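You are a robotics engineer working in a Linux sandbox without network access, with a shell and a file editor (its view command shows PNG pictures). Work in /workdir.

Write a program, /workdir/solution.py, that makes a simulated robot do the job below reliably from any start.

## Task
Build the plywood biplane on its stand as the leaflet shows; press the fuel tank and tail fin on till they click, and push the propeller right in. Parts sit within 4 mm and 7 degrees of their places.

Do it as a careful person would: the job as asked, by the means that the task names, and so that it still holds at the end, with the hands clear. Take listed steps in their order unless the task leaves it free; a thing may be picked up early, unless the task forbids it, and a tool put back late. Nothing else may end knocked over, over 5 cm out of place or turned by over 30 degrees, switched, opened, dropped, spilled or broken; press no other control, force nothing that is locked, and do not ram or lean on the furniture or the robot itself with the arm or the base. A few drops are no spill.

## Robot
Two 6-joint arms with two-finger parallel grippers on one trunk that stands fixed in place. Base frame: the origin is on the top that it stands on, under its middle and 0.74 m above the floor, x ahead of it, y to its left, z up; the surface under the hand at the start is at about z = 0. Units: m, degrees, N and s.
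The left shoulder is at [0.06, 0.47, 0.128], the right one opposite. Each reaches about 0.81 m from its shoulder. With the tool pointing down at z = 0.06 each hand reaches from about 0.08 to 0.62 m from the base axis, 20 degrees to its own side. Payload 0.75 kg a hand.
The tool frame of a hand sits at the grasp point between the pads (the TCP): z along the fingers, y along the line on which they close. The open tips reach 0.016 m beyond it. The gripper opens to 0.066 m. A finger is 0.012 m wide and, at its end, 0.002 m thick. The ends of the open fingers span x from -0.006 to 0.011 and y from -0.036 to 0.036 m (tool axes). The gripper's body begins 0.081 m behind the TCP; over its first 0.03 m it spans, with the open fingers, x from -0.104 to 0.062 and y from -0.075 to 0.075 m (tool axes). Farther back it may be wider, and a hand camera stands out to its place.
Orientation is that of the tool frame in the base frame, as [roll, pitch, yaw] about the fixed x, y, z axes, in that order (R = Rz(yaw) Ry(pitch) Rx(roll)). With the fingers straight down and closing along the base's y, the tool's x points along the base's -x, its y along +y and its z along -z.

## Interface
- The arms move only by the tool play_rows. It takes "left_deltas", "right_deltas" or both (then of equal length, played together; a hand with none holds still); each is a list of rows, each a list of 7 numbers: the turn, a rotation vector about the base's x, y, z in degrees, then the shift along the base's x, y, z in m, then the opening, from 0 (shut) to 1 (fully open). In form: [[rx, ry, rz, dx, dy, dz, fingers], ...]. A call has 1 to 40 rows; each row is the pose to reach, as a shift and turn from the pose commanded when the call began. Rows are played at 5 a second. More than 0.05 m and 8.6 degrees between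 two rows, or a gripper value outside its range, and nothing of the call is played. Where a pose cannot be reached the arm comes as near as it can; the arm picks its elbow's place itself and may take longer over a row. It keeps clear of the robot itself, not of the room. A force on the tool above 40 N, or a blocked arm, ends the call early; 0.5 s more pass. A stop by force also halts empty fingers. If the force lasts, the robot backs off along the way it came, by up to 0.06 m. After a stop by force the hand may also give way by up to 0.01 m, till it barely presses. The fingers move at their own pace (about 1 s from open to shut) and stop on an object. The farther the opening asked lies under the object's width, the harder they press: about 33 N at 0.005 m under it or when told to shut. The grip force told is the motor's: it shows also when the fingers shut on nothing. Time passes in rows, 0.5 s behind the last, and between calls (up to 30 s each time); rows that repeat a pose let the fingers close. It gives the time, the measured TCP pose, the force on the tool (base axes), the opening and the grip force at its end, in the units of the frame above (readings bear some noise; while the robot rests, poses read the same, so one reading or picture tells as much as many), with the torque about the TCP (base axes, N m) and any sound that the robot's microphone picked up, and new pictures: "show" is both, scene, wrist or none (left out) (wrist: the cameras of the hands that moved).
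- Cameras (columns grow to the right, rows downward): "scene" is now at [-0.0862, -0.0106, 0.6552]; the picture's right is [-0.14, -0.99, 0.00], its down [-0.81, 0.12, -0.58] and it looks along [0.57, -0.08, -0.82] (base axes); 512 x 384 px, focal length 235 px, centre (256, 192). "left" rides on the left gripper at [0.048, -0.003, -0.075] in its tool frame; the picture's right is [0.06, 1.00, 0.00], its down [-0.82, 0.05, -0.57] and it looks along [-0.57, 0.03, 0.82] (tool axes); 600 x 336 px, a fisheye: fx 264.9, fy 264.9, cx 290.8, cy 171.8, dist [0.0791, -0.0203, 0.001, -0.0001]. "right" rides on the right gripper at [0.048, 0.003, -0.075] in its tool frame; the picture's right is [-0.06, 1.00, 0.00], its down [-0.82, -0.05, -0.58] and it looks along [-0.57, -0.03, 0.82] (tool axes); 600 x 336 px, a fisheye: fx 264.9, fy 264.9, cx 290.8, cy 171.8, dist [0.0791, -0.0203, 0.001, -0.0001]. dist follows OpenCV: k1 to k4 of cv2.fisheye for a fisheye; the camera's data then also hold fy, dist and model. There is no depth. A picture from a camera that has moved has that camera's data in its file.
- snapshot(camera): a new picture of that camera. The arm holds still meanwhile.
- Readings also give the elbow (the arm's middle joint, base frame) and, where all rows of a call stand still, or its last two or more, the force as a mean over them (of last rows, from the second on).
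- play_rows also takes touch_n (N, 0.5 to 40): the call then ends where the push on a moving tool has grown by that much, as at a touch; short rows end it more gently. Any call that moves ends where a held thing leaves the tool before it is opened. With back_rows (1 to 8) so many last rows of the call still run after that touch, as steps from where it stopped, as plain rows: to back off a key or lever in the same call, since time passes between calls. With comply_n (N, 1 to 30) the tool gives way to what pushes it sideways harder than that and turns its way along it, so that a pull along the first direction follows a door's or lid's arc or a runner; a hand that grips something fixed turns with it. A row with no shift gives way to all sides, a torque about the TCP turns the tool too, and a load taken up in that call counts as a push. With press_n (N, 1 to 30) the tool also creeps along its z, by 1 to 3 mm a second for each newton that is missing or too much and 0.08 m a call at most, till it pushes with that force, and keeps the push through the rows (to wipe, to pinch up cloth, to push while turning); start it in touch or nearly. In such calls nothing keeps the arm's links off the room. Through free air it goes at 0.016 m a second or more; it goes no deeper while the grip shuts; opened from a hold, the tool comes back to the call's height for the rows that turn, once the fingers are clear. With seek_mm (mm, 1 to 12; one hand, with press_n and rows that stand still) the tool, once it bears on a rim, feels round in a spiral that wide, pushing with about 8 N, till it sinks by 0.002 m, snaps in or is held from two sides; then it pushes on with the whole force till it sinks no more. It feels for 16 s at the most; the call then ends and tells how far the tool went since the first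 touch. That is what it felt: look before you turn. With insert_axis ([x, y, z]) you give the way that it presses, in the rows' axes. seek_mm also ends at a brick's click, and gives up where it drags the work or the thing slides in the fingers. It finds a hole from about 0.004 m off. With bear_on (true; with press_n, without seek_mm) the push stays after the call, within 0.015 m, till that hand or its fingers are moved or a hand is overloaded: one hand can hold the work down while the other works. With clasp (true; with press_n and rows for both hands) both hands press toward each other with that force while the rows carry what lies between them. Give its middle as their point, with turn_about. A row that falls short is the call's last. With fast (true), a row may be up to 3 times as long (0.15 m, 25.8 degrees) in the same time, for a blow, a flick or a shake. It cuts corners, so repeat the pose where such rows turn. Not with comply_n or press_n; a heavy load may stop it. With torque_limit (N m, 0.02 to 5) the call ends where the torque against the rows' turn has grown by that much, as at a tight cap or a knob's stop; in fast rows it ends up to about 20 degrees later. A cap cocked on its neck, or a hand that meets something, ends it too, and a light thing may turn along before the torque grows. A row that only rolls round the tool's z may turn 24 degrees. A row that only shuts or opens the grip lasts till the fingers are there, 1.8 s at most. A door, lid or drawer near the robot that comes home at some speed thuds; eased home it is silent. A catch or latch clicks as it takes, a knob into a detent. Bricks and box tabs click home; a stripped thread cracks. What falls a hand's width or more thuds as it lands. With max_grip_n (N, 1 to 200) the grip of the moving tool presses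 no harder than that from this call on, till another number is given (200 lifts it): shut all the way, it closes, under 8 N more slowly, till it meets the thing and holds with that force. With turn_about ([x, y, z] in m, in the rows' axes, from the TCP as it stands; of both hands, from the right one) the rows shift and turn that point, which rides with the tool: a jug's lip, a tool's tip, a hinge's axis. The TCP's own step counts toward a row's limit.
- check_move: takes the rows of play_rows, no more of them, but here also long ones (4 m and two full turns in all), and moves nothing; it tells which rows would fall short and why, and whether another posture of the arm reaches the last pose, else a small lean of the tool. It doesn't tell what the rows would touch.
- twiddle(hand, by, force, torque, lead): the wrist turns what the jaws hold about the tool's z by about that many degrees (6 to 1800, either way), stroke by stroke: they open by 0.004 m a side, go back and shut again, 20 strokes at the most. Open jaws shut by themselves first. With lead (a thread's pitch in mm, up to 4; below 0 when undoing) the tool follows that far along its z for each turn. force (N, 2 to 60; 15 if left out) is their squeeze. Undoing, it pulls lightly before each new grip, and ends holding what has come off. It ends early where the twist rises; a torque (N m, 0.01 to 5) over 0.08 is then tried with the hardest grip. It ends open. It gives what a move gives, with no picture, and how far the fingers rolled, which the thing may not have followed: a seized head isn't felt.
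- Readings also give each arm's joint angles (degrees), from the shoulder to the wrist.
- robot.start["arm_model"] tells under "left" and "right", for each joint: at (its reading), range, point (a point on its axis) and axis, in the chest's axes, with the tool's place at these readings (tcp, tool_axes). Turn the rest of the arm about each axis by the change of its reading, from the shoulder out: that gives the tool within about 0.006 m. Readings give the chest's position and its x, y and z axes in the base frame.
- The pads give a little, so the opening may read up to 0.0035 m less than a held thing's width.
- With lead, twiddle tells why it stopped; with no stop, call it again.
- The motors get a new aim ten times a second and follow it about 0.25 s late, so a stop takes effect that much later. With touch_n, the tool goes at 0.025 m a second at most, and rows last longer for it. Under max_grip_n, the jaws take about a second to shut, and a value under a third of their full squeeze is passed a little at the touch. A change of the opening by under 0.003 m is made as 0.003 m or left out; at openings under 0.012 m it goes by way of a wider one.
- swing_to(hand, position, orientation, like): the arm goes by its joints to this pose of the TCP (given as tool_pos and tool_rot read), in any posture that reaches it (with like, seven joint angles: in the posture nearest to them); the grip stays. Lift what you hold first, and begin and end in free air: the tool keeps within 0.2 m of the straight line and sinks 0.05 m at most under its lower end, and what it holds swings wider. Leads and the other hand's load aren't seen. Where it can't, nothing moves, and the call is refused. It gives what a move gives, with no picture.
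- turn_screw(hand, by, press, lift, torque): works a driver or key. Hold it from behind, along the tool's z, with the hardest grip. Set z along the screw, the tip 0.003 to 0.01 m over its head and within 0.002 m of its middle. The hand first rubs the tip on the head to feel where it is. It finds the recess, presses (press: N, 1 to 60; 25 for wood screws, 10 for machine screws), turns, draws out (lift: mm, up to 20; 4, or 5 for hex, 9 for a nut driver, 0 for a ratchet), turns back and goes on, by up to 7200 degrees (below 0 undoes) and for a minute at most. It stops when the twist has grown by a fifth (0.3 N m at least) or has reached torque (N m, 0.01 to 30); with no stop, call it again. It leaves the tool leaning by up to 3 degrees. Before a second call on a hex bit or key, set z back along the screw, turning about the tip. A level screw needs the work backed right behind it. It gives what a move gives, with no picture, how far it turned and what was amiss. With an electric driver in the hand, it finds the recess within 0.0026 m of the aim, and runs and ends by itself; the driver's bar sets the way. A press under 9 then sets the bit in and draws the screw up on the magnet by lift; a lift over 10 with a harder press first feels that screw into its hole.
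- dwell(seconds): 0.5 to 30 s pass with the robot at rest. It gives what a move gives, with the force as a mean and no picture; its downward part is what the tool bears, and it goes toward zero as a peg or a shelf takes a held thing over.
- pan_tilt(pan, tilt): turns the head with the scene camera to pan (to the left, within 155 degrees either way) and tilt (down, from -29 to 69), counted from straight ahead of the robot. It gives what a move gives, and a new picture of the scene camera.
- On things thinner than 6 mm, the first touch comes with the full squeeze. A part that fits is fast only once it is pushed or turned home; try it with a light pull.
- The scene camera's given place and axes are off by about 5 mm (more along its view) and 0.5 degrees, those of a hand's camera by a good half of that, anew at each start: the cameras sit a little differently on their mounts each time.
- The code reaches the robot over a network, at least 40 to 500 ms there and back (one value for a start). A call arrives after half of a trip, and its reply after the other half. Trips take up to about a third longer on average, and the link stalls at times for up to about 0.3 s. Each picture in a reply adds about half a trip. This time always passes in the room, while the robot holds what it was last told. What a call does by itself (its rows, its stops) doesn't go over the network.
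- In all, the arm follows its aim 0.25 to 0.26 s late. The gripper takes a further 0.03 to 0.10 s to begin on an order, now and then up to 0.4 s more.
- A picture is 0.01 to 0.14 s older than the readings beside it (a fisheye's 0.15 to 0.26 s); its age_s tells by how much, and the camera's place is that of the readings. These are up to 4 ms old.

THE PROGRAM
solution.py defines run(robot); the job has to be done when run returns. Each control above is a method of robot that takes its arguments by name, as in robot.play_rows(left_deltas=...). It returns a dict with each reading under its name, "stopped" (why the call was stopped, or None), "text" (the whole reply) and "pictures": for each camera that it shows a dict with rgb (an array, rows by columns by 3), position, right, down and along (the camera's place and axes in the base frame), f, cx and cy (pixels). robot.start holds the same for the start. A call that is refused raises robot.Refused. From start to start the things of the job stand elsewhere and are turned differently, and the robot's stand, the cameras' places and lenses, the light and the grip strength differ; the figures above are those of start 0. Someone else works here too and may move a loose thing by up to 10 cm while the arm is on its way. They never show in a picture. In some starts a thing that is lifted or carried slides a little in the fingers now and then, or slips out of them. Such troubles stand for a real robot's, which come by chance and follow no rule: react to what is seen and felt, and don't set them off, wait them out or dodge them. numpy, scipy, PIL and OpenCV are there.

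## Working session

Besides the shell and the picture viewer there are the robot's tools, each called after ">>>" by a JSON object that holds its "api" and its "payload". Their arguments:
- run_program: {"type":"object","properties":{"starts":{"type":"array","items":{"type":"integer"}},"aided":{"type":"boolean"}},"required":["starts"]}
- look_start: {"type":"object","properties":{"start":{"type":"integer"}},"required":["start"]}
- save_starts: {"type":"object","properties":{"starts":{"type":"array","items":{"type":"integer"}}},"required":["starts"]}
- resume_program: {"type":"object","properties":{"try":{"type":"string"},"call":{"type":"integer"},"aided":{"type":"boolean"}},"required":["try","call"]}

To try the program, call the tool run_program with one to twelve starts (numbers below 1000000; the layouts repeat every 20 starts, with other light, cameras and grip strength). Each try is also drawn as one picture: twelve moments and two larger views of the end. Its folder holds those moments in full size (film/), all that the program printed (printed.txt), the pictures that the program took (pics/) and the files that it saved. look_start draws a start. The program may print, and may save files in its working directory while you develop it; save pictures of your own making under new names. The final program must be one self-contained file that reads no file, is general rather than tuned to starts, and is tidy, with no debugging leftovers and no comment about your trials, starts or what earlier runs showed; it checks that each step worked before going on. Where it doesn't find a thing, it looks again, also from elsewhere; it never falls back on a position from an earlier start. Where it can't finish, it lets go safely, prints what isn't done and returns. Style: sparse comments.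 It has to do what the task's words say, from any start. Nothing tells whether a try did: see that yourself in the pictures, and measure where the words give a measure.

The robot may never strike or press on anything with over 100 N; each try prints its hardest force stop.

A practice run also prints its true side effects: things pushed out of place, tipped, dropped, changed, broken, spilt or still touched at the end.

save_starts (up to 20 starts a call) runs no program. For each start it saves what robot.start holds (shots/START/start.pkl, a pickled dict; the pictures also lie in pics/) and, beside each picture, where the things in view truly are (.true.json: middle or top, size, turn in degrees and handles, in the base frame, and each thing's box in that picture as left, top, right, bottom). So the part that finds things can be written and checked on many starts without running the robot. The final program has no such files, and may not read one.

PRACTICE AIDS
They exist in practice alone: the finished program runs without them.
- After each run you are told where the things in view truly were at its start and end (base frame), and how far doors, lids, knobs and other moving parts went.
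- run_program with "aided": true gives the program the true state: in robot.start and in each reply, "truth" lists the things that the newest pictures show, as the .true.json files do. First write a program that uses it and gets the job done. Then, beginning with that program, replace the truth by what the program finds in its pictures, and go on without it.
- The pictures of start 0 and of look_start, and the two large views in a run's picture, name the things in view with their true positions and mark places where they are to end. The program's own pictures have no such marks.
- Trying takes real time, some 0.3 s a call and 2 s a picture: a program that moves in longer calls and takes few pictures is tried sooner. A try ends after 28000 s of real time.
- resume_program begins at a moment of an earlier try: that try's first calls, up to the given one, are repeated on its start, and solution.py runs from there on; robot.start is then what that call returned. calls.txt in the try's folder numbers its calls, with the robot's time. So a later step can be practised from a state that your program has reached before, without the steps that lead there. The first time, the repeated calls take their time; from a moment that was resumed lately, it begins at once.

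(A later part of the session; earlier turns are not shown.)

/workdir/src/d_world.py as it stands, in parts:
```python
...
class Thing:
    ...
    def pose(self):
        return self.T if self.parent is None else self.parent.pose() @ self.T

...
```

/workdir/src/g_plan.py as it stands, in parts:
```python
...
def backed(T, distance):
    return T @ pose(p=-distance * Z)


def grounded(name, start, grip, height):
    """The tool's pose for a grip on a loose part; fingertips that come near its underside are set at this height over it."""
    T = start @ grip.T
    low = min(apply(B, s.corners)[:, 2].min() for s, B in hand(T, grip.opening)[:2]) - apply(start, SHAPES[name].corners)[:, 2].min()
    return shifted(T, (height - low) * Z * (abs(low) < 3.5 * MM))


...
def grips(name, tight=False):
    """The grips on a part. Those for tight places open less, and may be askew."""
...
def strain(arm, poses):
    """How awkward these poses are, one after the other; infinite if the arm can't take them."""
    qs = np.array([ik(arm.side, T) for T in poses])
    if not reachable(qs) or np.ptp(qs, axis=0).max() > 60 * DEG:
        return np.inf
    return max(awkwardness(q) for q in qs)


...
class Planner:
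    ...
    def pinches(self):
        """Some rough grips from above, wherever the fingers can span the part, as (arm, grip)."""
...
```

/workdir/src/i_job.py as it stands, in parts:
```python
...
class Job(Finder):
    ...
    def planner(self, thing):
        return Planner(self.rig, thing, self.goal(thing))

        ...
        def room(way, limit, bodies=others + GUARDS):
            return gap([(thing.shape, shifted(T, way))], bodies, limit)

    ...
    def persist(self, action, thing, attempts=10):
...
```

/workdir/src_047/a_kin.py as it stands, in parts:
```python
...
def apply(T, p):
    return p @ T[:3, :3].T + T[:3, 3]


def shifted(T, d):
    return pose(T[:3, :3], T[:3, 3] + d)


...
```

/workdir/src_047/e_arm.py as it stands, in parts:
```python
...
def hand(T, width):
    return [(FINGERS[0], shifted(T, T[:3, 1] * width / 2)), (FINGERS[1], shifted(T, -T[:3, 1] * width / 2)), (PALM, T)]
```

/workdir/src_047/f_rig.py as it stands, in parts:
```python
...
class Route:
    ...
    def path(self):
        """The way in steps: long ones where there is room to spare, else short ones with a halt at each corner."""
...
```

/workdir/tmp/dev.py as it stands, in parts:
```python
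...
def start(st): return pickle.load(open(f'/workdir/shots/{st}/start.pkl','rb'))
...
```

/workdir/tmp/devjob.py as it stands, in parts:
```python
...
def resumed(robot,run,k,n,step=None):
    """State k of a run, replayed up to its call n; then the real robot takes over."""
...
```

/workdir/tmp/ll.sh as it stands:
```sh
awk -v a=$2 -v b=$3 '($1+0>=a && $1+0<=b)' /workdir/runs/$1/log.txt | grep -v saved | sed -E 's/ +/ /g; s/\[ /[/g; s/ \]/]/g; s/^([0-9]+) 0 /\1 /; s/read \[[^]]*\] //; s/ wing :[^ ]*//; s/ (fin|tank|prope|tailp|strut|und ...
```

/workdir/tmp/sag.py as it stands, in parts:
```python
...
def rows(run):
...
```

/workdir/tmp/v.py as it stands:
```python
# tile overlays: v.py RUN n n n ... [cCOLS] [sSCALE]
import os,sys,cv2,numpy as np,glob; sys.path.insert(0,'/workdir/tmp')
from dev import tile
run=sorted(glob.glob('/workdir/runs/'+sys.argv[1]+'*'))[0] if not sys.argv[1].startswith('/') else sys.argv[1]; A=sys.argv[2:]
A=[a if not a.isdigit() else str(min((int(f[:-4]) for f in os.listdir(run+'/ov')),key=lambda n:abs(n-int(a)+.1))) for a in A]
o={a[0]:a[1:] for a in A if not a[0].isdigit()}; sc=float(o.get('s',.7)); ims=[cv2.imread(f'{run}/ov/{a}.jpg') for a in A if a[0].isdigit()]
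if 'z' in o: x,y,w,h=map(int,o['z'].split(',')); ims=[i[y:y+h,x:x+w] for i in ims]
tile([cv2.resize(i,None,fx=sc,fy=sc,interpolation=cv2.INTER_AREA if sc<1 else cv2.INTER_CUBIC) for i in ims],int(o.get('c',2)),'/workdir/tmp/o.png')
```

>>> {"api": "run_program", "payload": {"starts": [280,282,285,286,289,291,292,294,297,298,299,303]}}

```text
start 280: the program ran to its end; ended at 1171 s after 531 calls; force stops 0; side effects: none; picture: runs/049_start280/film.png
truly, at the start (base frame, m): biplane stand middle [0.252, -0.013, 0.041], turned 118.0 degrees; undercarriage middle [0.281, -0.161, 0.036], turned 176.0 degrees; lower wing middle [0.275, 0.263, 0.028], turned -91.0 degrees; fuselage middle [0.29, -0.547, 0.035], turned -94.0 degrees; wing strut middle [0.247, -0.376, 0.036], turned -93.0 degrees; wing strut middle [0.244, -0.414, 0.036], turned -93.0 degrees; upper wing middle [0.348, 0.262, 0.028], turned -91.0 degrees; tailplane middle [0.206, 0.336, 0.028], turned -91.0 degrees; propeller middle [0.258, -0.452, 0.043], turned -3.0 degrees; fuel tank middle [0.135, 0.202, 0.007], turned 89.0 degrees; tail fin middle [0.203, 0.177, 0.038], turned -1.0 degrees; wing parts board middle [0.28, 0.263, 0.013], turned -91.0 degrees; biplane leaflet middle [0.534, -0.045, 0.133], turned -93.0 degrees; fuselage parts board middle [0.293, -0.363, 0.025], turned -93.0 degrees
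truly, at the end (base frame, m): biplane stand middle [0.252, -0.015, 0.041], turned 117.0 degrees; undercarriage middle [0.275, -0.003, 0.043], turned 117.0 degrees; lower wing middle [0.275, -0.003, 0.063], turned -62.0 degrees; fuselage middle [0.25, -0.016, 0.101], turned 119.0 degrees; wing strut middle [0.238, 0.067, 0.092], turned -62.0 degrees; wing strut middle [0.311, -0.071, 0.092], turned -62.0 degrees; upper wing middle [0.275, -0.003, 0.121], turned -62.0 degrees; tailplane middle [0.19, -0.049, 0.095], turned 119.0 degrees; propeller middle [0.318, 0.021, 0.086], turned 119.0 degrees; fuel tank middle [0.275, -0.003, 0.131], turned -62.0 degrees; tail fin middle [0.188, -0.05, 0.12], turned 119.0 degrees; fuselage parts board middle [0.293, -0.363, 0.025], turned -94.0 degrees; wing parts board middle [0.28, 0.263, 0.013], turned -91.0 degrees; biplane leaflet middle [0.546, -0.029, 0.133], turned -91.0 degrees
done 10

start 282: the program ran to its end; ended at 1101 s after 461 calls; force stops 0; side effects: none; picture: runs/049_start282/film.png
truly, at the start (base frame, m): biplane stand middle [0.299, 0.051, 0.041], turned 159.0 degrees; undercarriage middle [0.118, -0.034, 0.036], turned -122.0 degrees; lower wing middle [0.281, 0.391, 0.028], turned -93.0 degrees; fuselage middle [0.322, -0.239, 0.051], turned -178.0 degrees; wing strut middle [0.225, -0.273, 0.036], turned -88.0 degrees; wing strut middle [0.226, -0.311, 0.036], turned -88.0 degrees; upper wing middle [0.354, 0.388, 0.028], turned -93.0 degrees; tailplane middle [0.213, 0.467, 0.028], turned -93.0 degrees; propeller middle [0.243, -0.347, 0.043], turned 2.0 degrees; fuel tank middle [0.168, 0.298, 0.015], turned -94.0 degrees; tail fin middle [0.166, 0.157, 0.006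], turned 32.0 degrees; biplane leaflet middle [0.524, 0.098, 0.133], turned -93.0 degrees; fuselage parts board middle [0.27, -0.256, 0.025], turned -88.0 degrees; wing parts board middle [0.286, 0.391, 0.013], turned -93.0 degrees
truly, at the end (base frame, m): biplane stand middle [0.298, 0.05, 0.041], turned 159.0 degrees; undercarriage middle [0.307, 0.074, 0.043], turned 159.0 degrees; lower wing middle [0.307, 0.074, 0.063], turned -21.0 degrees; fuselage middle [0.297, 0.047, 0.101], turned 160.0 degrees; wing strut middle [0.234, 0.102, 0.092], turned -21.0 degrees; wing strut middle [0.379, 0.046, 0.092], turned -21.0 degrees; upper wing middle [0.307, 0.074, 0.121], turned -22.0 degrees; tailplane middle [0.273, -0.017, 0.095], turned 160.0 degrees; propeller middle [0.324, 0.121, 0.086], turned 160.0 degrees; fuel tank middle [0.307, 0.074, 0.131], turned -21.0 degrees; tail fin middle [0.273, -0.018, 0.12], turned 160.0 degrees; wing parts board middle [0.286, 0.391, 0.013], turned -93.0 degrees; fuselage parts board middle [0.27, -0.256, 0.025], turned -88.0 degrees; biplane leaflet middle [0.524, 0.098, 0.133], turned -93.0 degrees
done 10

start 285: the program ran to its end; ended at 1504 s after 687 calls; force stops 0; side effects: none; picture: runs/049_start285/film.png
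truly, at the start (base frame, m): biplane stand middle [0.318, -0.022, 0.041], turned 159.0 degrees; undercarriage middle [0.301, -0.227, 0.04], turned -95.0 degrees; lower wing middle [0.341, 0.3, 0.028], turned -91.0 degrees; fuselage middle [0.396, -0.286, 0.051], turned 175.0 degrees; wing strut middle [0.296, -0.309, 0.036], turned -95.0 degrees; wing strut middle [0.292, -0.346, 0.036], turned -95.0 degrees; upper wing middle [0.414, 0.298, 0.028], turned -91.0 degrees; tailplane middle [0.272, 0.374, 0.028], turned -91.0 degrees; propeller middle [0.305, -0.384, 0.043], turned -5.0 degrees; fuel tank middle [0.274, 0.211, 0.023], turned -106.0 degrees; tail fin middle [0.363, 0.132, 0.006], turned -140.0 degrees; fuselage parts board middle [0.343, -0.297, 0.025], turned -95.0 degrees; wing parts board middle [0.346, 0.3, 0.013], turned -91.0 degrees; biplane leaflet middle [0.585, 0.051, 0.133], turned -86.0 degrees
truly, at the end (base frame, m): biplane stand middle [0.329, -0.01, 0.041], turned 160.0 degrees; undercarriage middle [0.337, 0.014, 0.043], turned -20.0 degrees; lower wing middle [0.338, 0.015, 0.063], turned -18.0 degrees; fuselage middle [0.328, -0.012, 0.101], turned 160.0 degrees; wing strut middle [0.263, 0.039, 0.092], turned -18.0 degrees; wing strut middle [0.412, -0.01, 0.092], turned -18.0 degrees; upper wing middle [0.337, 0.015, 0.121], turned -18.0 degrees; tailplane middle [0.304, -0.077, 0.095], turned 160.0 degrees; propeller middle [0.354, 0.061, 0.086], turned 161.0 degrees; fuel tank middle [0.337, 0.015, 0.131], turned -20.0 degrees; tail fin middle [0.304, -0.078, 0.12], turned 161.0 degrees; fuselage parts board middle [0.34, -0.298, 0.025], turned -95.0 degrees; wing parts board middle [0.346, 0.3, 0.013], turned -91.0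 degrees; biplane leaflet middle [0.585, 0.051, 0.133], turned -86.0 degrees
done 10

start 286: the program ran to its end; ended at 1212 s after 521 calls; force stops 0; side effects: none; picture: runs/049_start286/film.png
truly, at the start (base frame, m): biplane stand middle [0.301, 0.059, 0.041], turned -69.0 degrees; undercarriage middle [0.055, -0.098, 0.036], turned 94.0 degrees; lower wing middle [0.332, 0.326, 0.028], turned -94.0 degrees; fuselage middle [0.372, -0.19, 0.051], turned -164.0 degrees; wing strut middle [0.286, -0.246, 0.036], turned -74.0 degrees; wing strut middle [0.296, -0.283, 0.036], turned -74.0 degrees; upper wing middle [0.405, 0.321, 0.028], turned -94.0 degrees; tailplane middle [0.266, 0.402, 0.028], turned -94.0 degrees; propeller middle [0.321, -0.314, 0.043], turned 16.0 degrees; fuel tank middle [0.189, 0.376, 0.007], turned 151.0 degrees; tail fin middle [0.196, 0.222, 0.009], turned -152.0 degrees; wing parts board middle [0.337, 0.325, 0.013], turned -94.0 degrees; fuselage parts board middle [0.326, -0.219, 0.025], turned -74.0 degrees; biplane leaflet middle [0.598, 0.067, 0.133], turned -95.0 degrees
truly, at the end (base frame, m): biplane stand middle [0.299, 0.054, 0.041], turned -69.0 degrees; undercarriage middle [0.274, 0.044, 0.043], turned -69.0 degrees; lower wing middle [0.274, 0.044, 0.063], turned -69.0 degrees; fuselage middle [0.301, 0.055, 0.101], turned -68.0 degrees; wing strut middle [0.303, -0.029, 0.092], turned -69.0 degrees; wing strut middle [0.246, 0.117, 0.092], turned -69.0 degrees; upper wing middle [0.275, 0.044, 0.121], turned -69.0 degrees; tailplane middle [0.365, 0.08, 0.095], turned -67.0 degrees; propeller middle [0.228, 0.026, 0.086], turned -67.0 degrees; fuel tank middle [0.274,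 0.044, 0.131], turned -69.0 degrees; tail fin middle [0.366, 0.081, 0.12], turned -68.0 degrees; wing parts board middle [0.337, 0.325, 0.013], turned -94.0 degrees; fuselage parts board middle [0.325, -0.22, 0.025], turned -75.0 degrees; biplane leaflet middle [0.598, 0.067, 0.133], turned -95.0 degrees
done 10

start 289: the program ran to its end; ended at 1150 s after 481 calls; force stops 0; side effects: none; picture: runs/049_start289/film.png
truly, at the start (base frame, m): biplane stand middle [0.295, -0.093, 0.041], turned -166.0 degrees; undercarriage middle [0.28, -0.281, 0.04], turned -93.0 degrees; lower wing middle [0.274, 0.274, 0.028], turned -66.0 degrees; fuselage middle [0.377, -0.336, 0.051], turned 177.0 degrees; wing strut middle [0.278, -0.363, 0.036], turned -93.0 degrees; wing strut middle [0.276, -0.401, 0.036], turned -93.0 degrees; upper wing middle [0.34, 0.304, 0.028], turned -66.0 degrees; tailplane middle [0.179, 0.311, 0.028], turned -66.0 degrees; propeller middle [0.29, -0.438, 0.043], turned -3.0 degrees; fuel tank middle [0.359, 0.067, 0.007], turned 67.0 degrees; tail fin middle [0.242, 0.053, 0.006], turned 68.0 degrees; fuselage parts board middle [0.325, -0.349, 0.025], turned -93.0 degrees; biplane leaflet middle [0.59, -0.081, 0.133], turned -86.0 degrees; wing parts board middle [0.278, 0.276, 0.013], turned -66.0 degrees
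truly, at the end (base frame, m): biplane stand middle [0.294, -0.094, 0.041], turned -166.0 degrees; undercarriage middle [0.288, -0.069, 0.043], turned 14.0 degrees; lower wing middle [0.288, -0.069, 0.063], turned -166.0 degrees; fuselage middle [0.294, -0.097, 0.101], turned -167.0 degrees; wing strut middle [0.212, -0.088, 0.092], turned 14.0 degrees; wing strut middle [0.364, -0.05, 0.092], turned -166.0 degrees; upper wing middle [0.288, -0.069, 0.121], turned 14.0 degrees; tailplane middle [0.31, -0.163, 0.095], turned -168.0 degrees; propeller middle [0.277, -0.02, 0.086], turned -166.0 degrees; fuel tank middle [0.288, -0.069, 0.131], turned 13.0 degrees; tail fin middle [0.31, -0.165, 0.12], turned -166.0 degrees; fuselage parts board middle [0.324, -0.35, 0.025], turned -93.0 degrees; wing parts board middle [0.278, 0.276, 0.013], turned -66.0 degrees; biplane leaflet middle [0.59, -0.081, 0.133], turned -86.0 degrees
done 10

start 291: the program ran to its end; ended at 1098 s after 503 calls; force stops 0; side effects: none; picture: runs/049_start291/film.png
truly, at the start (base frame, m): biplane stand middle [0.25, -0.059, 0.041], turned 41.0 degrees; undercarriage middle [0.237, -0.274, 0.04], turned -89.0 degrees; lower wing middle [0.278, 0.279, 0.028], turned -89.0 degrees; fuselage middle [0.122, -0.28, 0.035], turned -22.0 degrees; wing strut middle [0.241, -0.356, 0.036], turned -89.0 degrees; wing strut middle [0.241, -0.394, 0.036], turned -89.0 degrees; upper wing middle [0.351, 0.28, 0.028], turned -89.0 degrees; tailplane middle [0.206, 0.35, 0.028], turned -89.0 degrees; propeller middle [0.258, -0.43, 0.043], turned 1.0 degrees; fuel tank middle [0.11, 0.3, 0.007], turned -13.0 degrees; tail fin middle [0.133, 0.154, 0.006], turned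 -50.0 degrees; biplane leaflet middle [0.52, -0.042, 0.133], turned -86.0 degrees; wing parts board middle [0.283, 0.279, 0.013], turned -89.0 degrees; fuselage parts board middle [0.286, -0.339, 0.025], turned -89.0 degrees
truly, at the end (base frame, m): biplane stand middle [0.301, -0.086, 0.041], turned 39.0 degrees; undercarriage middle [0.317, -0.106, 0.043], turned 39.0 degrees; lower wing middle [0.317, -0.106, 0.063], turned -141.0 degrees; fuselage middle [0.299, -0.084, 0.101], turned 38.0 degrees; wing strut middle [0.378, -0.057, 0.092], turned -141.0 degrees; wing strut middle [0.256, -0.155, 0.092], turned -141.0 degrees; upper wing middle [0.317, -0.106, 0.121], turned 39.0 degrees; tailplane middle [0.257, -0.03, 0.095], turned 38.0 degrees; propeller middle [0.347, -0.145, 0.086], turned 39.0 degrees; fuel tank middle [0.317, -0.106, 0.131], turned -142.0 degrees; tail fin middle [0.256, -0.028, 0.12], turned 39.0 degrees; wing parts board middle [0.283, 0.279, 0.013], turned -89.0 degrees; fuselage parts board middle [0.285, -0.34, 0.025], turned -89.0 degrees; biplane leaflet middle [0.52, -0.042, 0.133], turned -86.0 degrees
done 10

start 292: the program ran to its end; ended at 1056 s after 439 calls; force stops 0; side effects: none; picture: runs/049_start292/film.png
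truly, at the start (base frame, m): biplane stand middle [0.292, 0.022, 0.041], turned 15.0 degrees; undercarriage middle [0.288, -0.18, 0.04], turned -87.0 degrees; lower wing middle [0.336, 0.332, 0.028], turned -92.0 degrees; fuselage middle [0.391, -0.225, 0.051], turned -177.0 degrees; wing strut middle [0.295, -0.262, 0.036], turned -87.0 degrees; wing strut middle [0.297, -0.3, 0.036], turned -87.0 degrees; upper wing middle [0.409, 0.33, 0.028], turned -92.0 degrees; tailplane middle [0.267, 0.406, 0.028], turned -92.0 degrees; propeller middle [0.315, -0.336, 0.043], turned 3.0 degrees; fuel tank middle [0.197, 0.368, 0.007], turned -17.0 degrees; tail fin middle [0.231, 0.185, 0.006], turned 16.0 degrees; wing parts board middle [0.341, 0.332, 0.013], turned -92.0 degrees; fuselage parts board middle [0.34, -0.244, 0.025], turned -87.0 degrees; biplane leaflet middle [0.591, 0.094, 0.133], turned -96.0 degrees
truly, at the end (base frame, m): biplane stand middle [0.291, 0.021, 0.041], turned 14.0 degrees; undercarriage middle [0.297, -0.004, 0.043], turned 15.0 degrees; lower wing middle [0.297, -0.004, 0.063], turned 14.0 degrees; fuselage middle [0.29, 0.024, 0.101], turned 14.0 degrees; wing strut middle [0.373, 0.015, 0.092], turned 14.0 degrees; wing strut middle [0.222, -0.024, 0.092], turned -166.0 degrees; upper wing middle [0.297, -0.004, 0.121], turned 15.0 degrees; tailplane middle [0.273, 0.09, 0.095], turned 14.0 degrees; propeller middle [0.309, -0.052, 0.086], turned 14.0 degrees; fuel tank middle [0.297, -0.004, 0.131], turned -166.0 degrees; tail fin middle [0.273, 0.092, 0.12], turned 14.0 degrees; wing parts board middle [0.341, 0.332, 0.013], turned -92.0 degrees; fuselage parts board middle [0.337, -0.244, 0.025], turned -87.0 degrees;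 biplane leaflet middle [0.591, 0.094, 0.133], turned -96.0 degrees
done 10

start 294: the program ran to its end; ended at 1509 s after 569 calls; force stops 0; side effects: none; picture: runs/049_start294/film.png
truly, at the start (base frame, m): biplane stand middle [0.344, 0.059, 0.041], turned 41.0 degrees; undercarriage middle [0.303, -0.154, 0.04], turned -91.0 degrees; lower wing middle [0.339, 0.333, 0.028], turned -82.0 degrees; fuselage middle [0.402, -0.206, 0.051], turned 179.0 degrees; wing strut middle [0.304, -0.236, 0.036], turned -91.0 degrees; wing strut middle [0.303, -0.274, 0.036], turned -91.0 degrees; upper wing middle [0.411, 0.343, 0.028], turned -82.0 degrees; tailplane middle [0.258, 0.394, 0.028], turned -82.0 degrees; propeller middle [0.319, -0.311, 0.043], turned -1.0 degrees; fuel tank middle [0.178, 0.278, 0.007], turned 64.0 degrees; tail fin middle [0.175, 0.191, 0.006], turned 135.0 degrees; fuselage parts board middle [0.35, -0.221, 0.025], turned -91.0 degrees; wing parts board middle [0.343, 0.333, 0.013], turned -82.0 degrees; biplane leaflet middle [0.596, 0.09, 0.133], turned -83.0 degrees
truly, at the end (base frame, m): biplane stand middle [0.342, 0.056, 0.041], turned 41.0 degrees; undercarriage middle [0.359, 0.037, 0.043], turned -139.0 degrees; lower wing middle [0.359, 0.037, 0.063], turned -138.0 degrees; fuselage middle [0.34, 0.058, 0.101], turned 42.0 degrees; wing strut middle [0.417, 0.089, 0.092], turned 42.0 degrees; wing strut middle [0.301, -0.015, 0.092], turned -138.0 degrees; upper wing middle [0.359, 0.037, 0.121], turned -138.0 degrees; tailplane middle [0.294, 0.109, 0.095], turned 42.0 degrees; propeller middle [0.393, 0.0, 0.086], turned 43.0 degrees; fuel tank middle [0.359, 0.037, 0.131], turned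 42.0 degrees; tail fin middle [0.293, 0.11, 0.12], turned 42.0 degrees; wing parts board middle [0.343, 0.333, 0.013], turned -82.0 degrees; fuselage parts board middle [0.349, -0.222, 0.025], turned -91.0 degrees; biplane leaflet middle [0.596, 0.09, 0.133], turned -83.0 degrees
done 10

start 297: the program ran to its end; ended at 324 s after 152 calls; force stops 0; side effects: none; picture: runs/049_start297/film.png
truly, at the start (base frame, m): biplane stand middle [0.285, 0.077, 0.041], turned 89.0 degrees; undercarriage middle [0.311, -0.128, 0.04], turned -88.0 degrees; lower wing middle [0.328, 0.439, 0.028], turned -90.0 degrees; fuselage middle [0.413, -0.175, 0.051], turned -178.0 degrees; wing strut middle [0.316, -0.21, 0.036], turned -88.0 degrees; wing strut middle [0.317, -0.248, 0.036], turned -88.0 degrees; upper wing middle [0.401, 0.439, 0.028], turned -90.0 degrees; tailplane middle [0.258, 0.512, 0.028], turned -90.0 degrees; propeller middle [0.335, -0.284, 0.043], turned 2.0 degrees; fuel tank middle [0.192, 0.434, 0.007], turned -107.0 degrees; tail fin middle [0.153, 0.268, 0.006], turned -55.0 degrees; fuselage parts board middle [0.361, -0.192, 0.025], turned -88.0 degrees; wing parts board middle [0.333, 0.439, 0.013], turned -90.0 degrees; biplane leaflet middle [0.606, 0.045, 0.133], turned -89.0 degrees
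truly, at the end (base frame, m): biplane stand middle [0.283, 0.074, 0.041], turned 88.0 degrees; undercarriage middle [0.309, 0.073, 0.044], turned -93.0 degrees; lower wing middle [0.309, 0.073, 0.063], turned -94.0 degrees; fuselage middle [0.33, -0.044, 0.021], turned -88.0 degrees; wing strut middle [0.315, -0.211, 0.036], turned -88.0 degrees; wing strut middle [0.316, -0.249, 0.036], turned -88.0 degrees; upper wing middle [0.401, 0.439, 0.028], turned -90.0 degrees; tailplane middle [0.258, 0.512, 0.028], turned -90.0 degrees; propeller middle [0.334, -0.284, 0.043], turned 2.0 degrees; fuel tank middle [0.192, 0.434, 0.007], turned -107.0 degrees; tail fin middle [0.153, 0.268, 0.006], turned -55.0 degrees; wing parts board middle [0.333, 0.439, 0.013], turned -90.0 degrees; fuselage parts board middle [0.36, -0.193, 0.025], turned -88.0 degrees; biplane leaflet middle [0.606, 0.045, 0.133], turned -89.0 degrees
(self.fit, thing)
    ~~~~~~~~~~~~^^^^^^^^^^^^^^^^^
  File "/workdir/src/i_job.py", line 593, in persist
    raise Trouble('giving up on the %s' % thing.name)
a_kin.Trouble: giving up on the fuselage

done 2

start 298: the program ran to its end; ended at 1347 s after 536 calls; force stops 0; side effects: none; picture: runs/049_start298/film.png
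truly, at the start (base frame, m): biplane stand middle [0.297, 0.077, 0.041], turned -100.0 degrees; undercarriage middle [0.362, -0.335, 0.036], turned 172.0 degrees; lower wing middle [0.334, 0.433, 0.028], turned -79.0 degrees; fuselage middle [0.446, 0.169, 0.035], turned 3.0 degrees; wing strut middle [0.304, -0.181, 0.036], turned -92.0 degrees; wing strut middle [0.303, -0.219, 0.036], turned -92.0 degrees; upper wing middle [0.406, 0.447, 0.028], turned -79.0 degrees; tailplane middle [0.251, 0.49, 0.028], turned -79.0 degrees; propeller middle [0.317, -0.256, 0.043], turned -2.0 degrees; fuel tank middle [0.292, 0.261, 0.007], turned 53.0 degrees; tail fin middle [0.253, 0.191, 0.006], turned -174.0 degrees; fuselage parts board middle [0.351, -0.167, 0.025], turned -92.0 degrees; wing parts board middle [0.339, 0.434, 0.013], turned -79.0 degrees; biplane leaflet middle [0.604, 0.146, 0.133], turned -93.0 degrees
truly, at the end (base frame, m): biplane stand middle [0.295, 0.074, 0.041], turned -100.0 degrees; undercarriage middle [0.269, 0.078, 0.043], turned -100.0 degrees; lower wing middle [0.269, 0.078, 0.063], turned -100.0 degrees; fuselage middle [0.297, 0.074, 0.101], turned -98.0 degrees; wing strut middle [0.256, 0.001, 0.092], turned -100.0 degrees; wing strut middle [0.282, 0.155, 0.092], turned -100.0 degrees; upper wing middle [0.269, 0.078, 0.121], turned -100.0 degrees; tailplane middle [0.365, 0.064, 0.095], turned -98.0 degrees; propeller middle [0.22, 0.085, 0.086], turned -99.0 degrees; fuel tank middle [0.269, 0.078, 0.131], turned 82.0 degrees; tail fin middle [0.366, 0.064, 0.12], turned -98.0 degrees; wing parts board middle [0.339, 0.434, 0.013], turned -79.0 degrees; fuselage parts board middle [0.35, -0.168, 0.025], turned -92.0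 degrees; biplane leaflet middle [0.604, 0.146, 0.133], turned -93.0 degrees
done 10

start 299: the program ran to its end; ended at 1098 s after 483 calls; force stops 0; side effects: none; picture: runs/049_start299/film.png
truly, at the start (base frame, m): biplane stand middle [0.278, -0.049, 0.041], turned 89.0 degrees; undercarriage middle [0.116, -0.16, 0.036], turned 63.0 degrees; lower wing middle [0.27, 0.259, 0.028], turned -58.0 degrees; fuselage middle [0.177, -0.342, 0.035], turned -178.0 degrees; wing strut middle [0.29, -0.36, 0.036], turned -88.0 degrees; wing strut middle [0.291, -0.398, 0.036], turned -88.0 degrees; upper wing middle [0.332, 0.297, 0.028], turned -58.0 degrees; tailplane middle [0.172, 0.282, 0.028], turned -58.0 degrees; propeller middle [0.308, -0.434, 0.043], turned 2.0 degrees; fuel tank middle [0.214, 0.152, 0.016], turned 87.0 degrees; tail fin middle [0.208, 0.118, 0.006], turned 121.0 degrees; fuselage parts board middle [0.336, -0.343, 0.025], turned -88.0 degrees; wing parts board middle [0.274, 0.261, 0.013], turned -58.0 degrees; biplane leaflet middle [0.616, -0.034, 0.133], turned -88.0 degrees
truly, at the end (base frame, m): biplane stand middle [0.278, -0.052, 0.041], turned 87.0 degrees; undercarriage middle [0.304, -0.053, 0.043], turned -93.0 degrees; lower wing middle [0.304, -0.053, 0.063], turned 88.0 degrees; fuselage middle [0.275, -0.053, 0.101], turned 89.0 degrees; wing strut middle [0.306, 0.025, 0.092], turned -92.0 degrees; wing strut middle [0.302, -0.131, 0.092], turned -92.0 degrees; upper wing middle [0.304, -0.053, 0.121], turned -92.0 degrees; tailplane middle [0.207, -0.051, 0.095], turned 89.0 degrees; propeller middle [0.354, -0.055, 0.086], turned 89.0 degrees; fuel tank middle [0.304, -0.053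, 0.131], turned 89.0 degrees; tail fin middle [0.205, -0.051, 0.12], turned 88.0 degrees; fuselage parts board middle [0.335, -0.343, 0.025], turned -88.0 degrees; wing parts board middle [0.274, 0.261, 0.013], turned -58.0 degrees; biplane leaflet middle [0.616, -0.034, 0.133], turned -88.0 degrees
done 10

start 303: the program ran to its end; ended at 1287 s after 555 calls; force stops 0; side effects: none; picture: runs/049_start303/film.png
truly, at the start (base frame, m): biplane stand middle [0.305, 0.044, 0.041], turned 93.0 degrees; undercarriage middle [0.153, -0.343, 0.036], turned 90.0 degrees; lower wing middle [0.27, 0.344, 0.028], turned -108.0 degrees; fuselage middle [0.14, -0.102, 0.035], turned 177.0 degrees; wing strut middle [0.24, -0.277, 0.036], turned -91.0 degrees; wing strut middle [0.24, -0.315, 0.036], turned -91.0 degrees; upper wing middle [0.339, 0.322, 0.028], turned -108.0 degrees; tailplane middle [0.224, 0.435, 0.028], turned -108.0 degrees; propeller middle [0.256, -0.351, 0.043], turned -1.0 degrees; fuel tank middle [0.157, 0.367, 0.007], turned 52.0 degrees; tail fin middle [0.21, 0.198, 0.006], turned 143.0 degrees; wing parts board middle [0.274, 0.343, 0.013], turned -108.0 degrees; biplane leaflet middle [0.546, 0.076, 0.133], turned -92.0 degrees; fuselage parts board middle [0.287, -0.261, 0.025], turned -91.0 degrees
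truly, at the end (base frame, m): biplane stand middle [0.303, 0.038, 0.041], turned 91.0 degrees; undercarriage middle [0.329, 0.038, 0.043], turned -89.0 degrees; lower wing middle [0.329, 0.038, 0.063], turned -89.0 degrees; fuselage middle [0.3, 0.037, 0.101], turned 92.0 degrees; wing strut middle [0.328, 0.116, 0.092], turned 91.0 degrees; wing strut middle [0.33, -0.04, 0.092], turned -89.0 degrees; upper wing middle [0.329, 0.038, 0.121], turned 90.0 degrees; tailplane middle [0.232, 0.035, 0.095], turned 92.0 degrees; propeller middle [0.379, 0.04, 0.086], turned 92.0 degrees; fuel tank middle [0.329, 0.038, 0.131], turned -88.0 degrees; tail fin middle [0.231, 0.035, 0.12], turned 92.0 degrees; wing parts board middle [0.274, 0.343, 0.013], turned -108.0 degrees; fuselage parts board middle [0.285, -0.262, 0.025], turned -91.0 degrees; biplane leaflet middle [0.546, 0.076, 0.133], turned -92.0 degrees
done 10
```

```bash
cd /workdir; for r in runs/049_*; do echo "== $r $(grep ' leaflet' $r/log.txt | head -3 | awk '{printf "%s:%s ",$1,$4}')"; grep -E 'TROUBLE| > |!!' $r/log.txt | awk '$1>45' | cut -c1-110; grep 'misfit propeller' $r/log.txt | sed 's/.*\[//; s/\]//' | awk '{printf "%s ", $4}'; grep 'DONE prop' $r/log.txt | sed 's/.*clicks/clicks/'; done | cut -c1-120
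```

```text
== runs/049_start280 0:True 
245 0  > press upper wing (6,)
258 0  TROUBLE the upper wing is not home
258 0  > recover upper wing
338 0  > press tank (12, 19, 26)
348 737   !! play_rows heard: snap
395 0  > drag fin
409 0  > search fin
451 0  > press fin (12, 19, 26)
462 1009   !! play_rows heard: snap
496 0  > withdraw propeller 
1.4 2. clicks 2
== runs/049_start282 0:True 
161 0  > withdraw strut 
275 0  TROUBLE the tank has turned in the fingers
275 0  > recover tank
277 641  > look_over
304 0  > press tank (12, 19, 26)
311 715   !! play_rows heard: snap
385 0  > press fin (12, 19, 26)
395 923   !! play_rows heard: snap
1.4 1.4 clicks 2
== runs/049_start285 0:False 15:True 
155 0  > withdraw strut 
279 0  > withdraw tank 
301 0  > press tank (12, 19, 26)
311 647   !! play_rows heard: snap
362 0  > withdraw tailplane 
377 0  > withdraw tailplane 
394 0  > withdraw tailplane 
411 0  TROUBLE the tailplane has turned in the fingers
411 0  > recover tailplane
413 862  > look_over
486 0  > withdraw fin 
508 0  > press fin (12, 19, 26)
518 1090   !! play_rows heard: snap
582 0  > centre fin 52
599 0  > centre upper wing 48
615 0  > centre upper wing 48
632 0  > centre upper wing 48
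650 0  > centre upper wing 48
668 0  > press propeller (0.3,)
6.1 6. 0.8 0.8 clicks 2
== runs/049_start286 0:False 15:True 
72 0  > move_aside fin
85 0  > put_down left
236 520   !! play_rows stopped in row 12 (left hand): the held thing left the tool; the commanded pose is now 
236 520  TROUBLE a move ended early: stopped in row 12 (left hand): the held thing left the tool; the commande
236 520  > recover upper wing
237 522  > search upper wing
291 0  TROUBLE the tank is not where it should be
291 0  > recover tank
295 0  > search tank
338 0  > press tank (12, 19, 26)
346 791   !! play_rows heard: snap
433 0  > press fin (12, 19, 26)
442 1023   !! play_rows heard: snap
492 0  > centre fin 52
1.8 1.7 clicks 2
== runs/049_start289 0:False 15:True 
277 0  > withdraw tank 
297 0  > press tank (12, 19, 26)
305 707   !! play_rows heard: snap
409 0  > press fin (12, 19, 26)
418 988   !! play_rows heard: snap
2.2 2.2 clicks 2
== runs/049_start291 0:False 15:True 
302 0  TROUBLE the tank is not home
302 0  > recover tank
341 0  > press tank (12, 19, 26)
350 756   !! play_rows heard: snap
429 0  > press fin (12, 19, 26)
439 960   !! play_rows heard: snap
2.6 2.2 2.2 2. clicks 2
== runs/049_start292 0:True 
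275 0  > press tank (12, 19, 26)
283 662   !! play_rows heard: snap
360 0  > press fin (12, 19, 26)
370 872   !! play_rows heard: snap
416 0  > centre fin 52
2.1 2. clicks 2
== runs/049_start294 0:False 15:True 
97 0  > withdraw lower wing 
178 456   !! play_rows heard: thud
180 0  TROUBLE the strut is not where it should be
180 0  > recover strut
187 0  > look_over
191 0  > look_over
193 499  > search strut
239 0  TROUBLE the strut has turned in the fingers
239 0  > recover strut
241 646  > look_over
383 0  > press tank (12, 19, 26)
390 1035   !! play_rows heard: snap
425 0  > withdraw tailplane 
480 0  > press fin (12, 19, 26)
489 1285   !! play_rows heard: snap
521 0  > withdraw propeller 
545 0  > centre upper wing 48
2.5 2.4 clicks 2
== runs/049_start297 0:False 15:True 
114 237   !! play_rows stopped in row 11 (right hand): the held thing left the tool; the commanded pose is now
114 237  TROUBLE a move ended early: stopped in row 11 (right hand): the held thing left the tool; the command
114 237  > recover fuselage
117 241  > search fuselage
126 0  > drag fuselage
126 0  > drag fuselage
126 0  TROUBLE no way to pick the fuselage up
126 0  > recover fuselage
130 0  > drag fuselage
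130 0  > drag fuselage
130 0  TROUBLE no way to pick the fuselage up
130 0  > recover fuselage
133 0  > drag fuselage
133 0  > drag fuselage
133 0  > drag fuselage
133 0  TROUBLE no way to pick the fuselage up
133 0  > recover fuselage
136 0  > drag fuselage
136 0  > drag fuselage
136 0  TROUBLE no way to pick the fuselage up
136 0  > recover fuselage
139 0  > drag fuselage
139 0  > drag fuselage
139 0  TROUBLE no way to pick the fuselage up
139 0  > recover fuselage
142 0  > drag fuselage
142 0  > drag fuselage
142 0  TROUBLE no way to pick the fuselage up
142 0  > recover fuselage
145 0  > drag fuselage
145 0  > drag fuselage
145 0  > drag fuselage
145 0  TROUBLE no way to pick the fuselage up
145 0  > recover fuselage
148 0  > drag fuselage
148 0  > drag fuselage
148 0  TROUBLE no way to pick the fuselage up
148 0  > recover fuselage
151 0  > drag fuselage
151 0  > drag fuselage
151 0  TROUBLE no way to pick the fuselage up
151 0  TROUBLE giving up on the fuselage
== runs/049_start298 0:True 
77 0  > move_aside fin
91 0  > put_down left
111 286   !! play_rows heard: thud | stopped in row 9 (left hand): the held thing left the tool; the commanded
111 286  TROUBLE a move ended early: stopped in row 9 (left hand): the held thing left the tool; the commanded
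111 286  > recover lower wing
112 288  > search lower wing
234 0  TROUBLE the lower wing is not where it should be
234 0  > recover strut
236 586  > look_over
250 0  TROUBLE the strut has turned in the fingers
250 0  > recover strut
252 625  > look_over
288 0  > withdraw strut 
374 0  > press tank (12, 19, 26)
382 944   !! play_rows heard: snap
470 0  > press fin (12, 19, 26)
479 1194   !! play_rows heard: snap
0.1 0. clicks 2
== runs/049_start299 0:False 15:True 
173 0  > withdraw strut 
298 0  > press tank (12, 19, 26)
306 681   !! play_rows heard: snap
398 0  > press fin (12, 19, 26)
407 904   !! play_rows heard: snap
457 0  > centre fin 52
0.5 1.1 clicks 2
== runs/049_start303 0:True 
222 505   !! play_rows stopped in row 8 (left hand): the held thing left the tool; the commanded pose is now t
222 505  TROUBLE a move ended early: stopped in row 8 (left hand): the held thing left the tool; the commanded
222 505  > recover upper wing
223 507  > search upper wing
239 550  TROUBLE the fingers did not close on the upper wing
239 550  > recover upper wing
241 555  > search upper wing
256 596  TROUBLE the fingers did not close on the upper wing
256 596  > recover upper wing
261 0  > drag upper wing
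273 632   !! play_rows stopped in row 9 (left hand): the held thing left the tool; the commanded pose is now t
273 632  TROUBLE a move ended early: stopped in row 9 (left hand): the held thing left the tool; the commanded
273 632  > recover upper wing
274 634  > search upper wing
318 0  > drag tank
369 0  > press tank (12, 19, 26)
377 878   !! play_rows heard: snap
472 0  > press fin (12, 19, 26)
482 1107   !! play_rows heard: snap
518 0  > withdraw propeller 
0.5 0.8 clicks 2
```

```bash
cd /workdir; export OMP_NUM_THREADS=1; W=170 bash tmp/ll.sh 049_start297 100 131; python3 tmp/v.py 049_start297 112 117 120 126 c2 s0.8; ls runs/049_start297/film
```

```text
103 look stand:1.00/55 fusel:1.00/117 lower:0.66/43 *fusel:0.94/305
103 plan fuselage 1.7 [('right', 18, [0.0, -29.0, 24.0], [0.0, -0.5, -0.9])]
106 look *stand:0.98/25 fusel:0.99/110 lower:0.73/14 *fusel:0.88/157
108 look *stand:1.00/19 fusel:1.00/95 lower:0.92/13 *fusel:0.86/199
111 231 took fuselage w 17.5 [0. -0.1 0.1 -0.1 0.2 -0.2]
113 look *stand:0.00/0 fusel:1.00/113 *fusel:0.55/203
113 plan fuselage 1.6 [('right', 18, [-0.0, -21.0, 39.0], [-0.0, -0.4, -0.9])]
114 237 !! play_rows stopped in row 11 (right hand): the held thing left the tool; the commanded pose is now the measured one
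114 237 TROUBLE a move ended early: stopped in row 11 (right hand): the held thing left the tool; the commanded pose is now the measured one
114 237 > recover fuselage
117 241 > search fuselage
119 246 look stand:0.92/54 fusel:0.95/69 lower:0.94/56 upper:0.86/50
122 look stand:0.92/197 fusel:0.86/97 lower:0.81/30
122 identify fuselage True [326. -42. 21.] [-0.98 0.15 -0.13] z [-0.8 0.6 -0.1]
126 look stand:0.97/74 fusel:0.98/116 lower:0.81/138 *fusel:0.92/187
126 > drag fuselage
126 > drag fuselage
126 TROUBLE no way to pick the fuselage up
126 > recover fuselage
130 look stand:0.98/185 fusel:1.00/73 lower:0.86/35 *fusel:0.80/178
130 > drag fuselage
130 > drag fuselage
130 TROUBLE no way to pick the fuselage up
130 > recover fuselage
00_0s.png
01_18s.png
02_41s.png
03_57s.png
04_73s.png
05_100s.png
06_126s.png
07_154s.png
08_188s.png
09_221s.png
10_276s.png
11_324s.png
```

View /workdir/tmp/o.png

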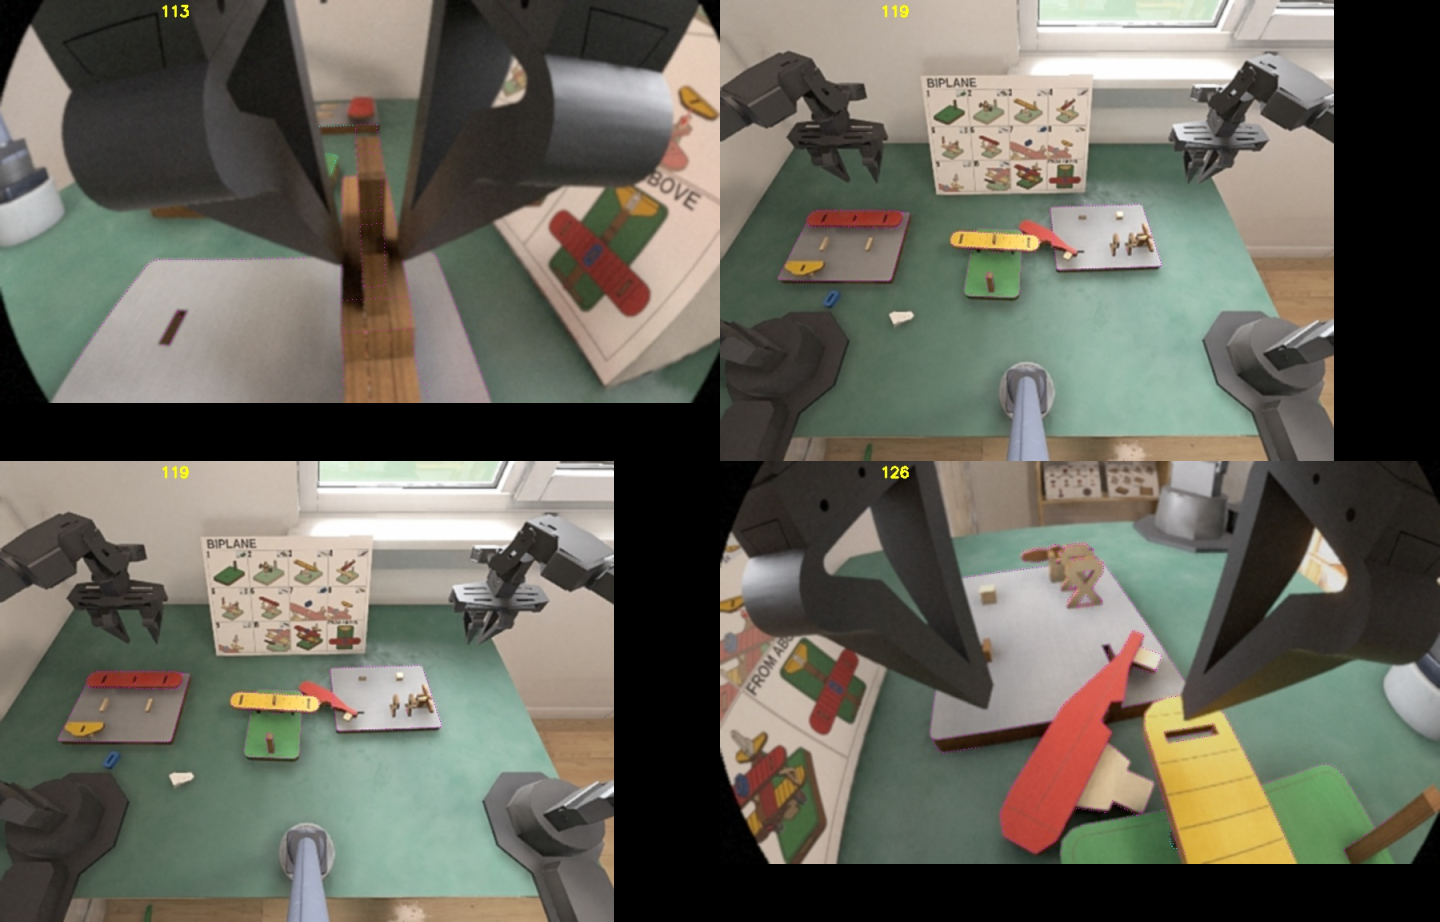

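```bash
cd /tmp/w; export OMP_NUM_THREADS=1; cat > /workdir/tmp/t60.py <<'E'
import sys; sys.path[:0]=['/workdir/tmp']
from devjob import *
def step(j):
    for a in j.rig.arms: a.adrift=False
    j.persist(j.fit,j.fuselage)
class D: start={}; Refused=Exception
_d=Job.drag
def stop(s,t): raise End
Job.drag=stop
job,_=resumed(D(),'049_start297',2,126,step); Job.drag=_d
job.rig.robot=None; pickle.dump(job,open('/workdir/tmp/j297.pkl','wb'))
t=job.fuselage; print(t.pose().round(3),t.parent)
P=job.planner(t)
for tight in (False,True):
    job.rig.boldness=6*MM*tight; rows=[]
    for arm in job.rig.arms:
        for g in grips('fuselage',tight):
            T=P.start@g.T
            if T[2,2]>-.3: continue
            s=strain(arm,[T,backed(T,.05),shifted(T,.04*Z)])
            if s==np.inf: continue
            T=grounded(t.name,P.start,g,2*MM)
            r=[job.rig.room(arm,ik(arm.side,A),P.obstacles,.008,g.opening) for A in (T,backed(T,.02),backed(T,.05))]
            who=[(round(gap(hand(T,g.opening),[b],.008)*1e3,1),next(k for k,v in SHAPES.items() if v is b[0])) for b in P.obstacles]
            rows.append((min(r),arm.side,round(g.width*1e3),(apply(g.T,PAD)*1e3).round(),T[:3,2].round(2),np.round(np.array(r)*1e3,1),[w for w in who if w[0]<4]))
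    for r in sorted(rows,key=lambda r:-r[0])[:6]: print(tight,*r[1:])
print('pinches',[(a.side,round(g.width*1e3),(apply(g.T,PAD)*1e3).round()) for a,g in P.pinches()])
print('own gap',gap([(t.shape,t.pose())],P.obstacles,.01))
E
python3 /workdir/tmp/t60.py
```

```text
a move ended early: stopped in row 11 (right hand): the held thing left the tool; the commanded pose is now the measured one
[[ 0.01 -0.6  -0.8   0.35]
 [-0.19 -0.79  0.58 -0.06]
 [-0.98  0.14 -0.13  0.03]
 [ 0.    0.    0.    1.  ]] None
False left 35 [  0. -60.  17.] [ 0.02 -0.19 -0.98] [-5.7  5.9  8. ] [(np.float64(-5.7), 'stand'), (np.float64(-1.1), 'lower wing')]
False left 35 [  0. -60.  17.] [ 0.02 -0.19 -0.98] [-5.9  5.9  8. ] [(np.float64(-5.9), 'stand'), (np.float64(-0.8), 'lower wing')]
False right 20 [  0. -29.  60.] [ 0.02 -0.19 -0.98] [-6.1 -2.7 -2.3] [(np.float64(-6.1), 'stand'), (np.float64(-5.9), 'lower wing')]
False left 20 [  0. -29.  60.] [ 0.02 -0.19 -0.98] [-6.1 -2.7 -2.3] [(np.float64(-6.1), 'stand'), (np.float64(-5.9), 'lower wing')]
False right 35 [  0. -60.  17.] [ 0.17  0.02 -0.99] [-6.3  1.5  8. ] [(np.float64(-5.9), 'stand'), (np.float64(-6.3), 'lower wing')]
False left 35 [  0. -60.  17.] [ 0.17  0.02 -0.99] [-6.3  1.5  8. ] [(np.float64(-5.9), 'stand'), (np.float64(-6.3), 'lower wing')]
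True left 35 [  0. -60.  17.] [ 0.06  0.1  -0.99] [-2.6  8.   8. ] [(np.float64(-2.6), 'stand'), (np.float64(1.0), 'lower wing')]
True right 35 [  0. -60.  17.] [ 0.06  0.1  -0.99] [-2.6  8.   8. ] [(np.float64(-2.6), 'stand'), (np.float64(1.0), 'lower wing')]
True left 35 [  0. -60.  17.] [-0.1  -0.11 -0.99] [-3.  8.  8.] [(np.float64(-3.0), 'stand')]
True left 35 [  0. -60.  17.] [-0.1  -0.11 -0.99] [-3.1  8.   8. ] [(np.float64(-3.1), 'stand')]
True left 35 [  0. -60.  17.] [-0.25 -0.3  -0.92] [-3.3  6.1  8. ] [(np.float64(-3.3), 'stand')]
True right 35 [  0. -60.  17.] [ 0.17  0.02 -0.99] [-3.4  4.3  8. ] [(np.float64(-3.3), 'stand'), (np.float64(-3.4), 'lower wing')]
pinches []
own gap -4.059798707715771e-05
```

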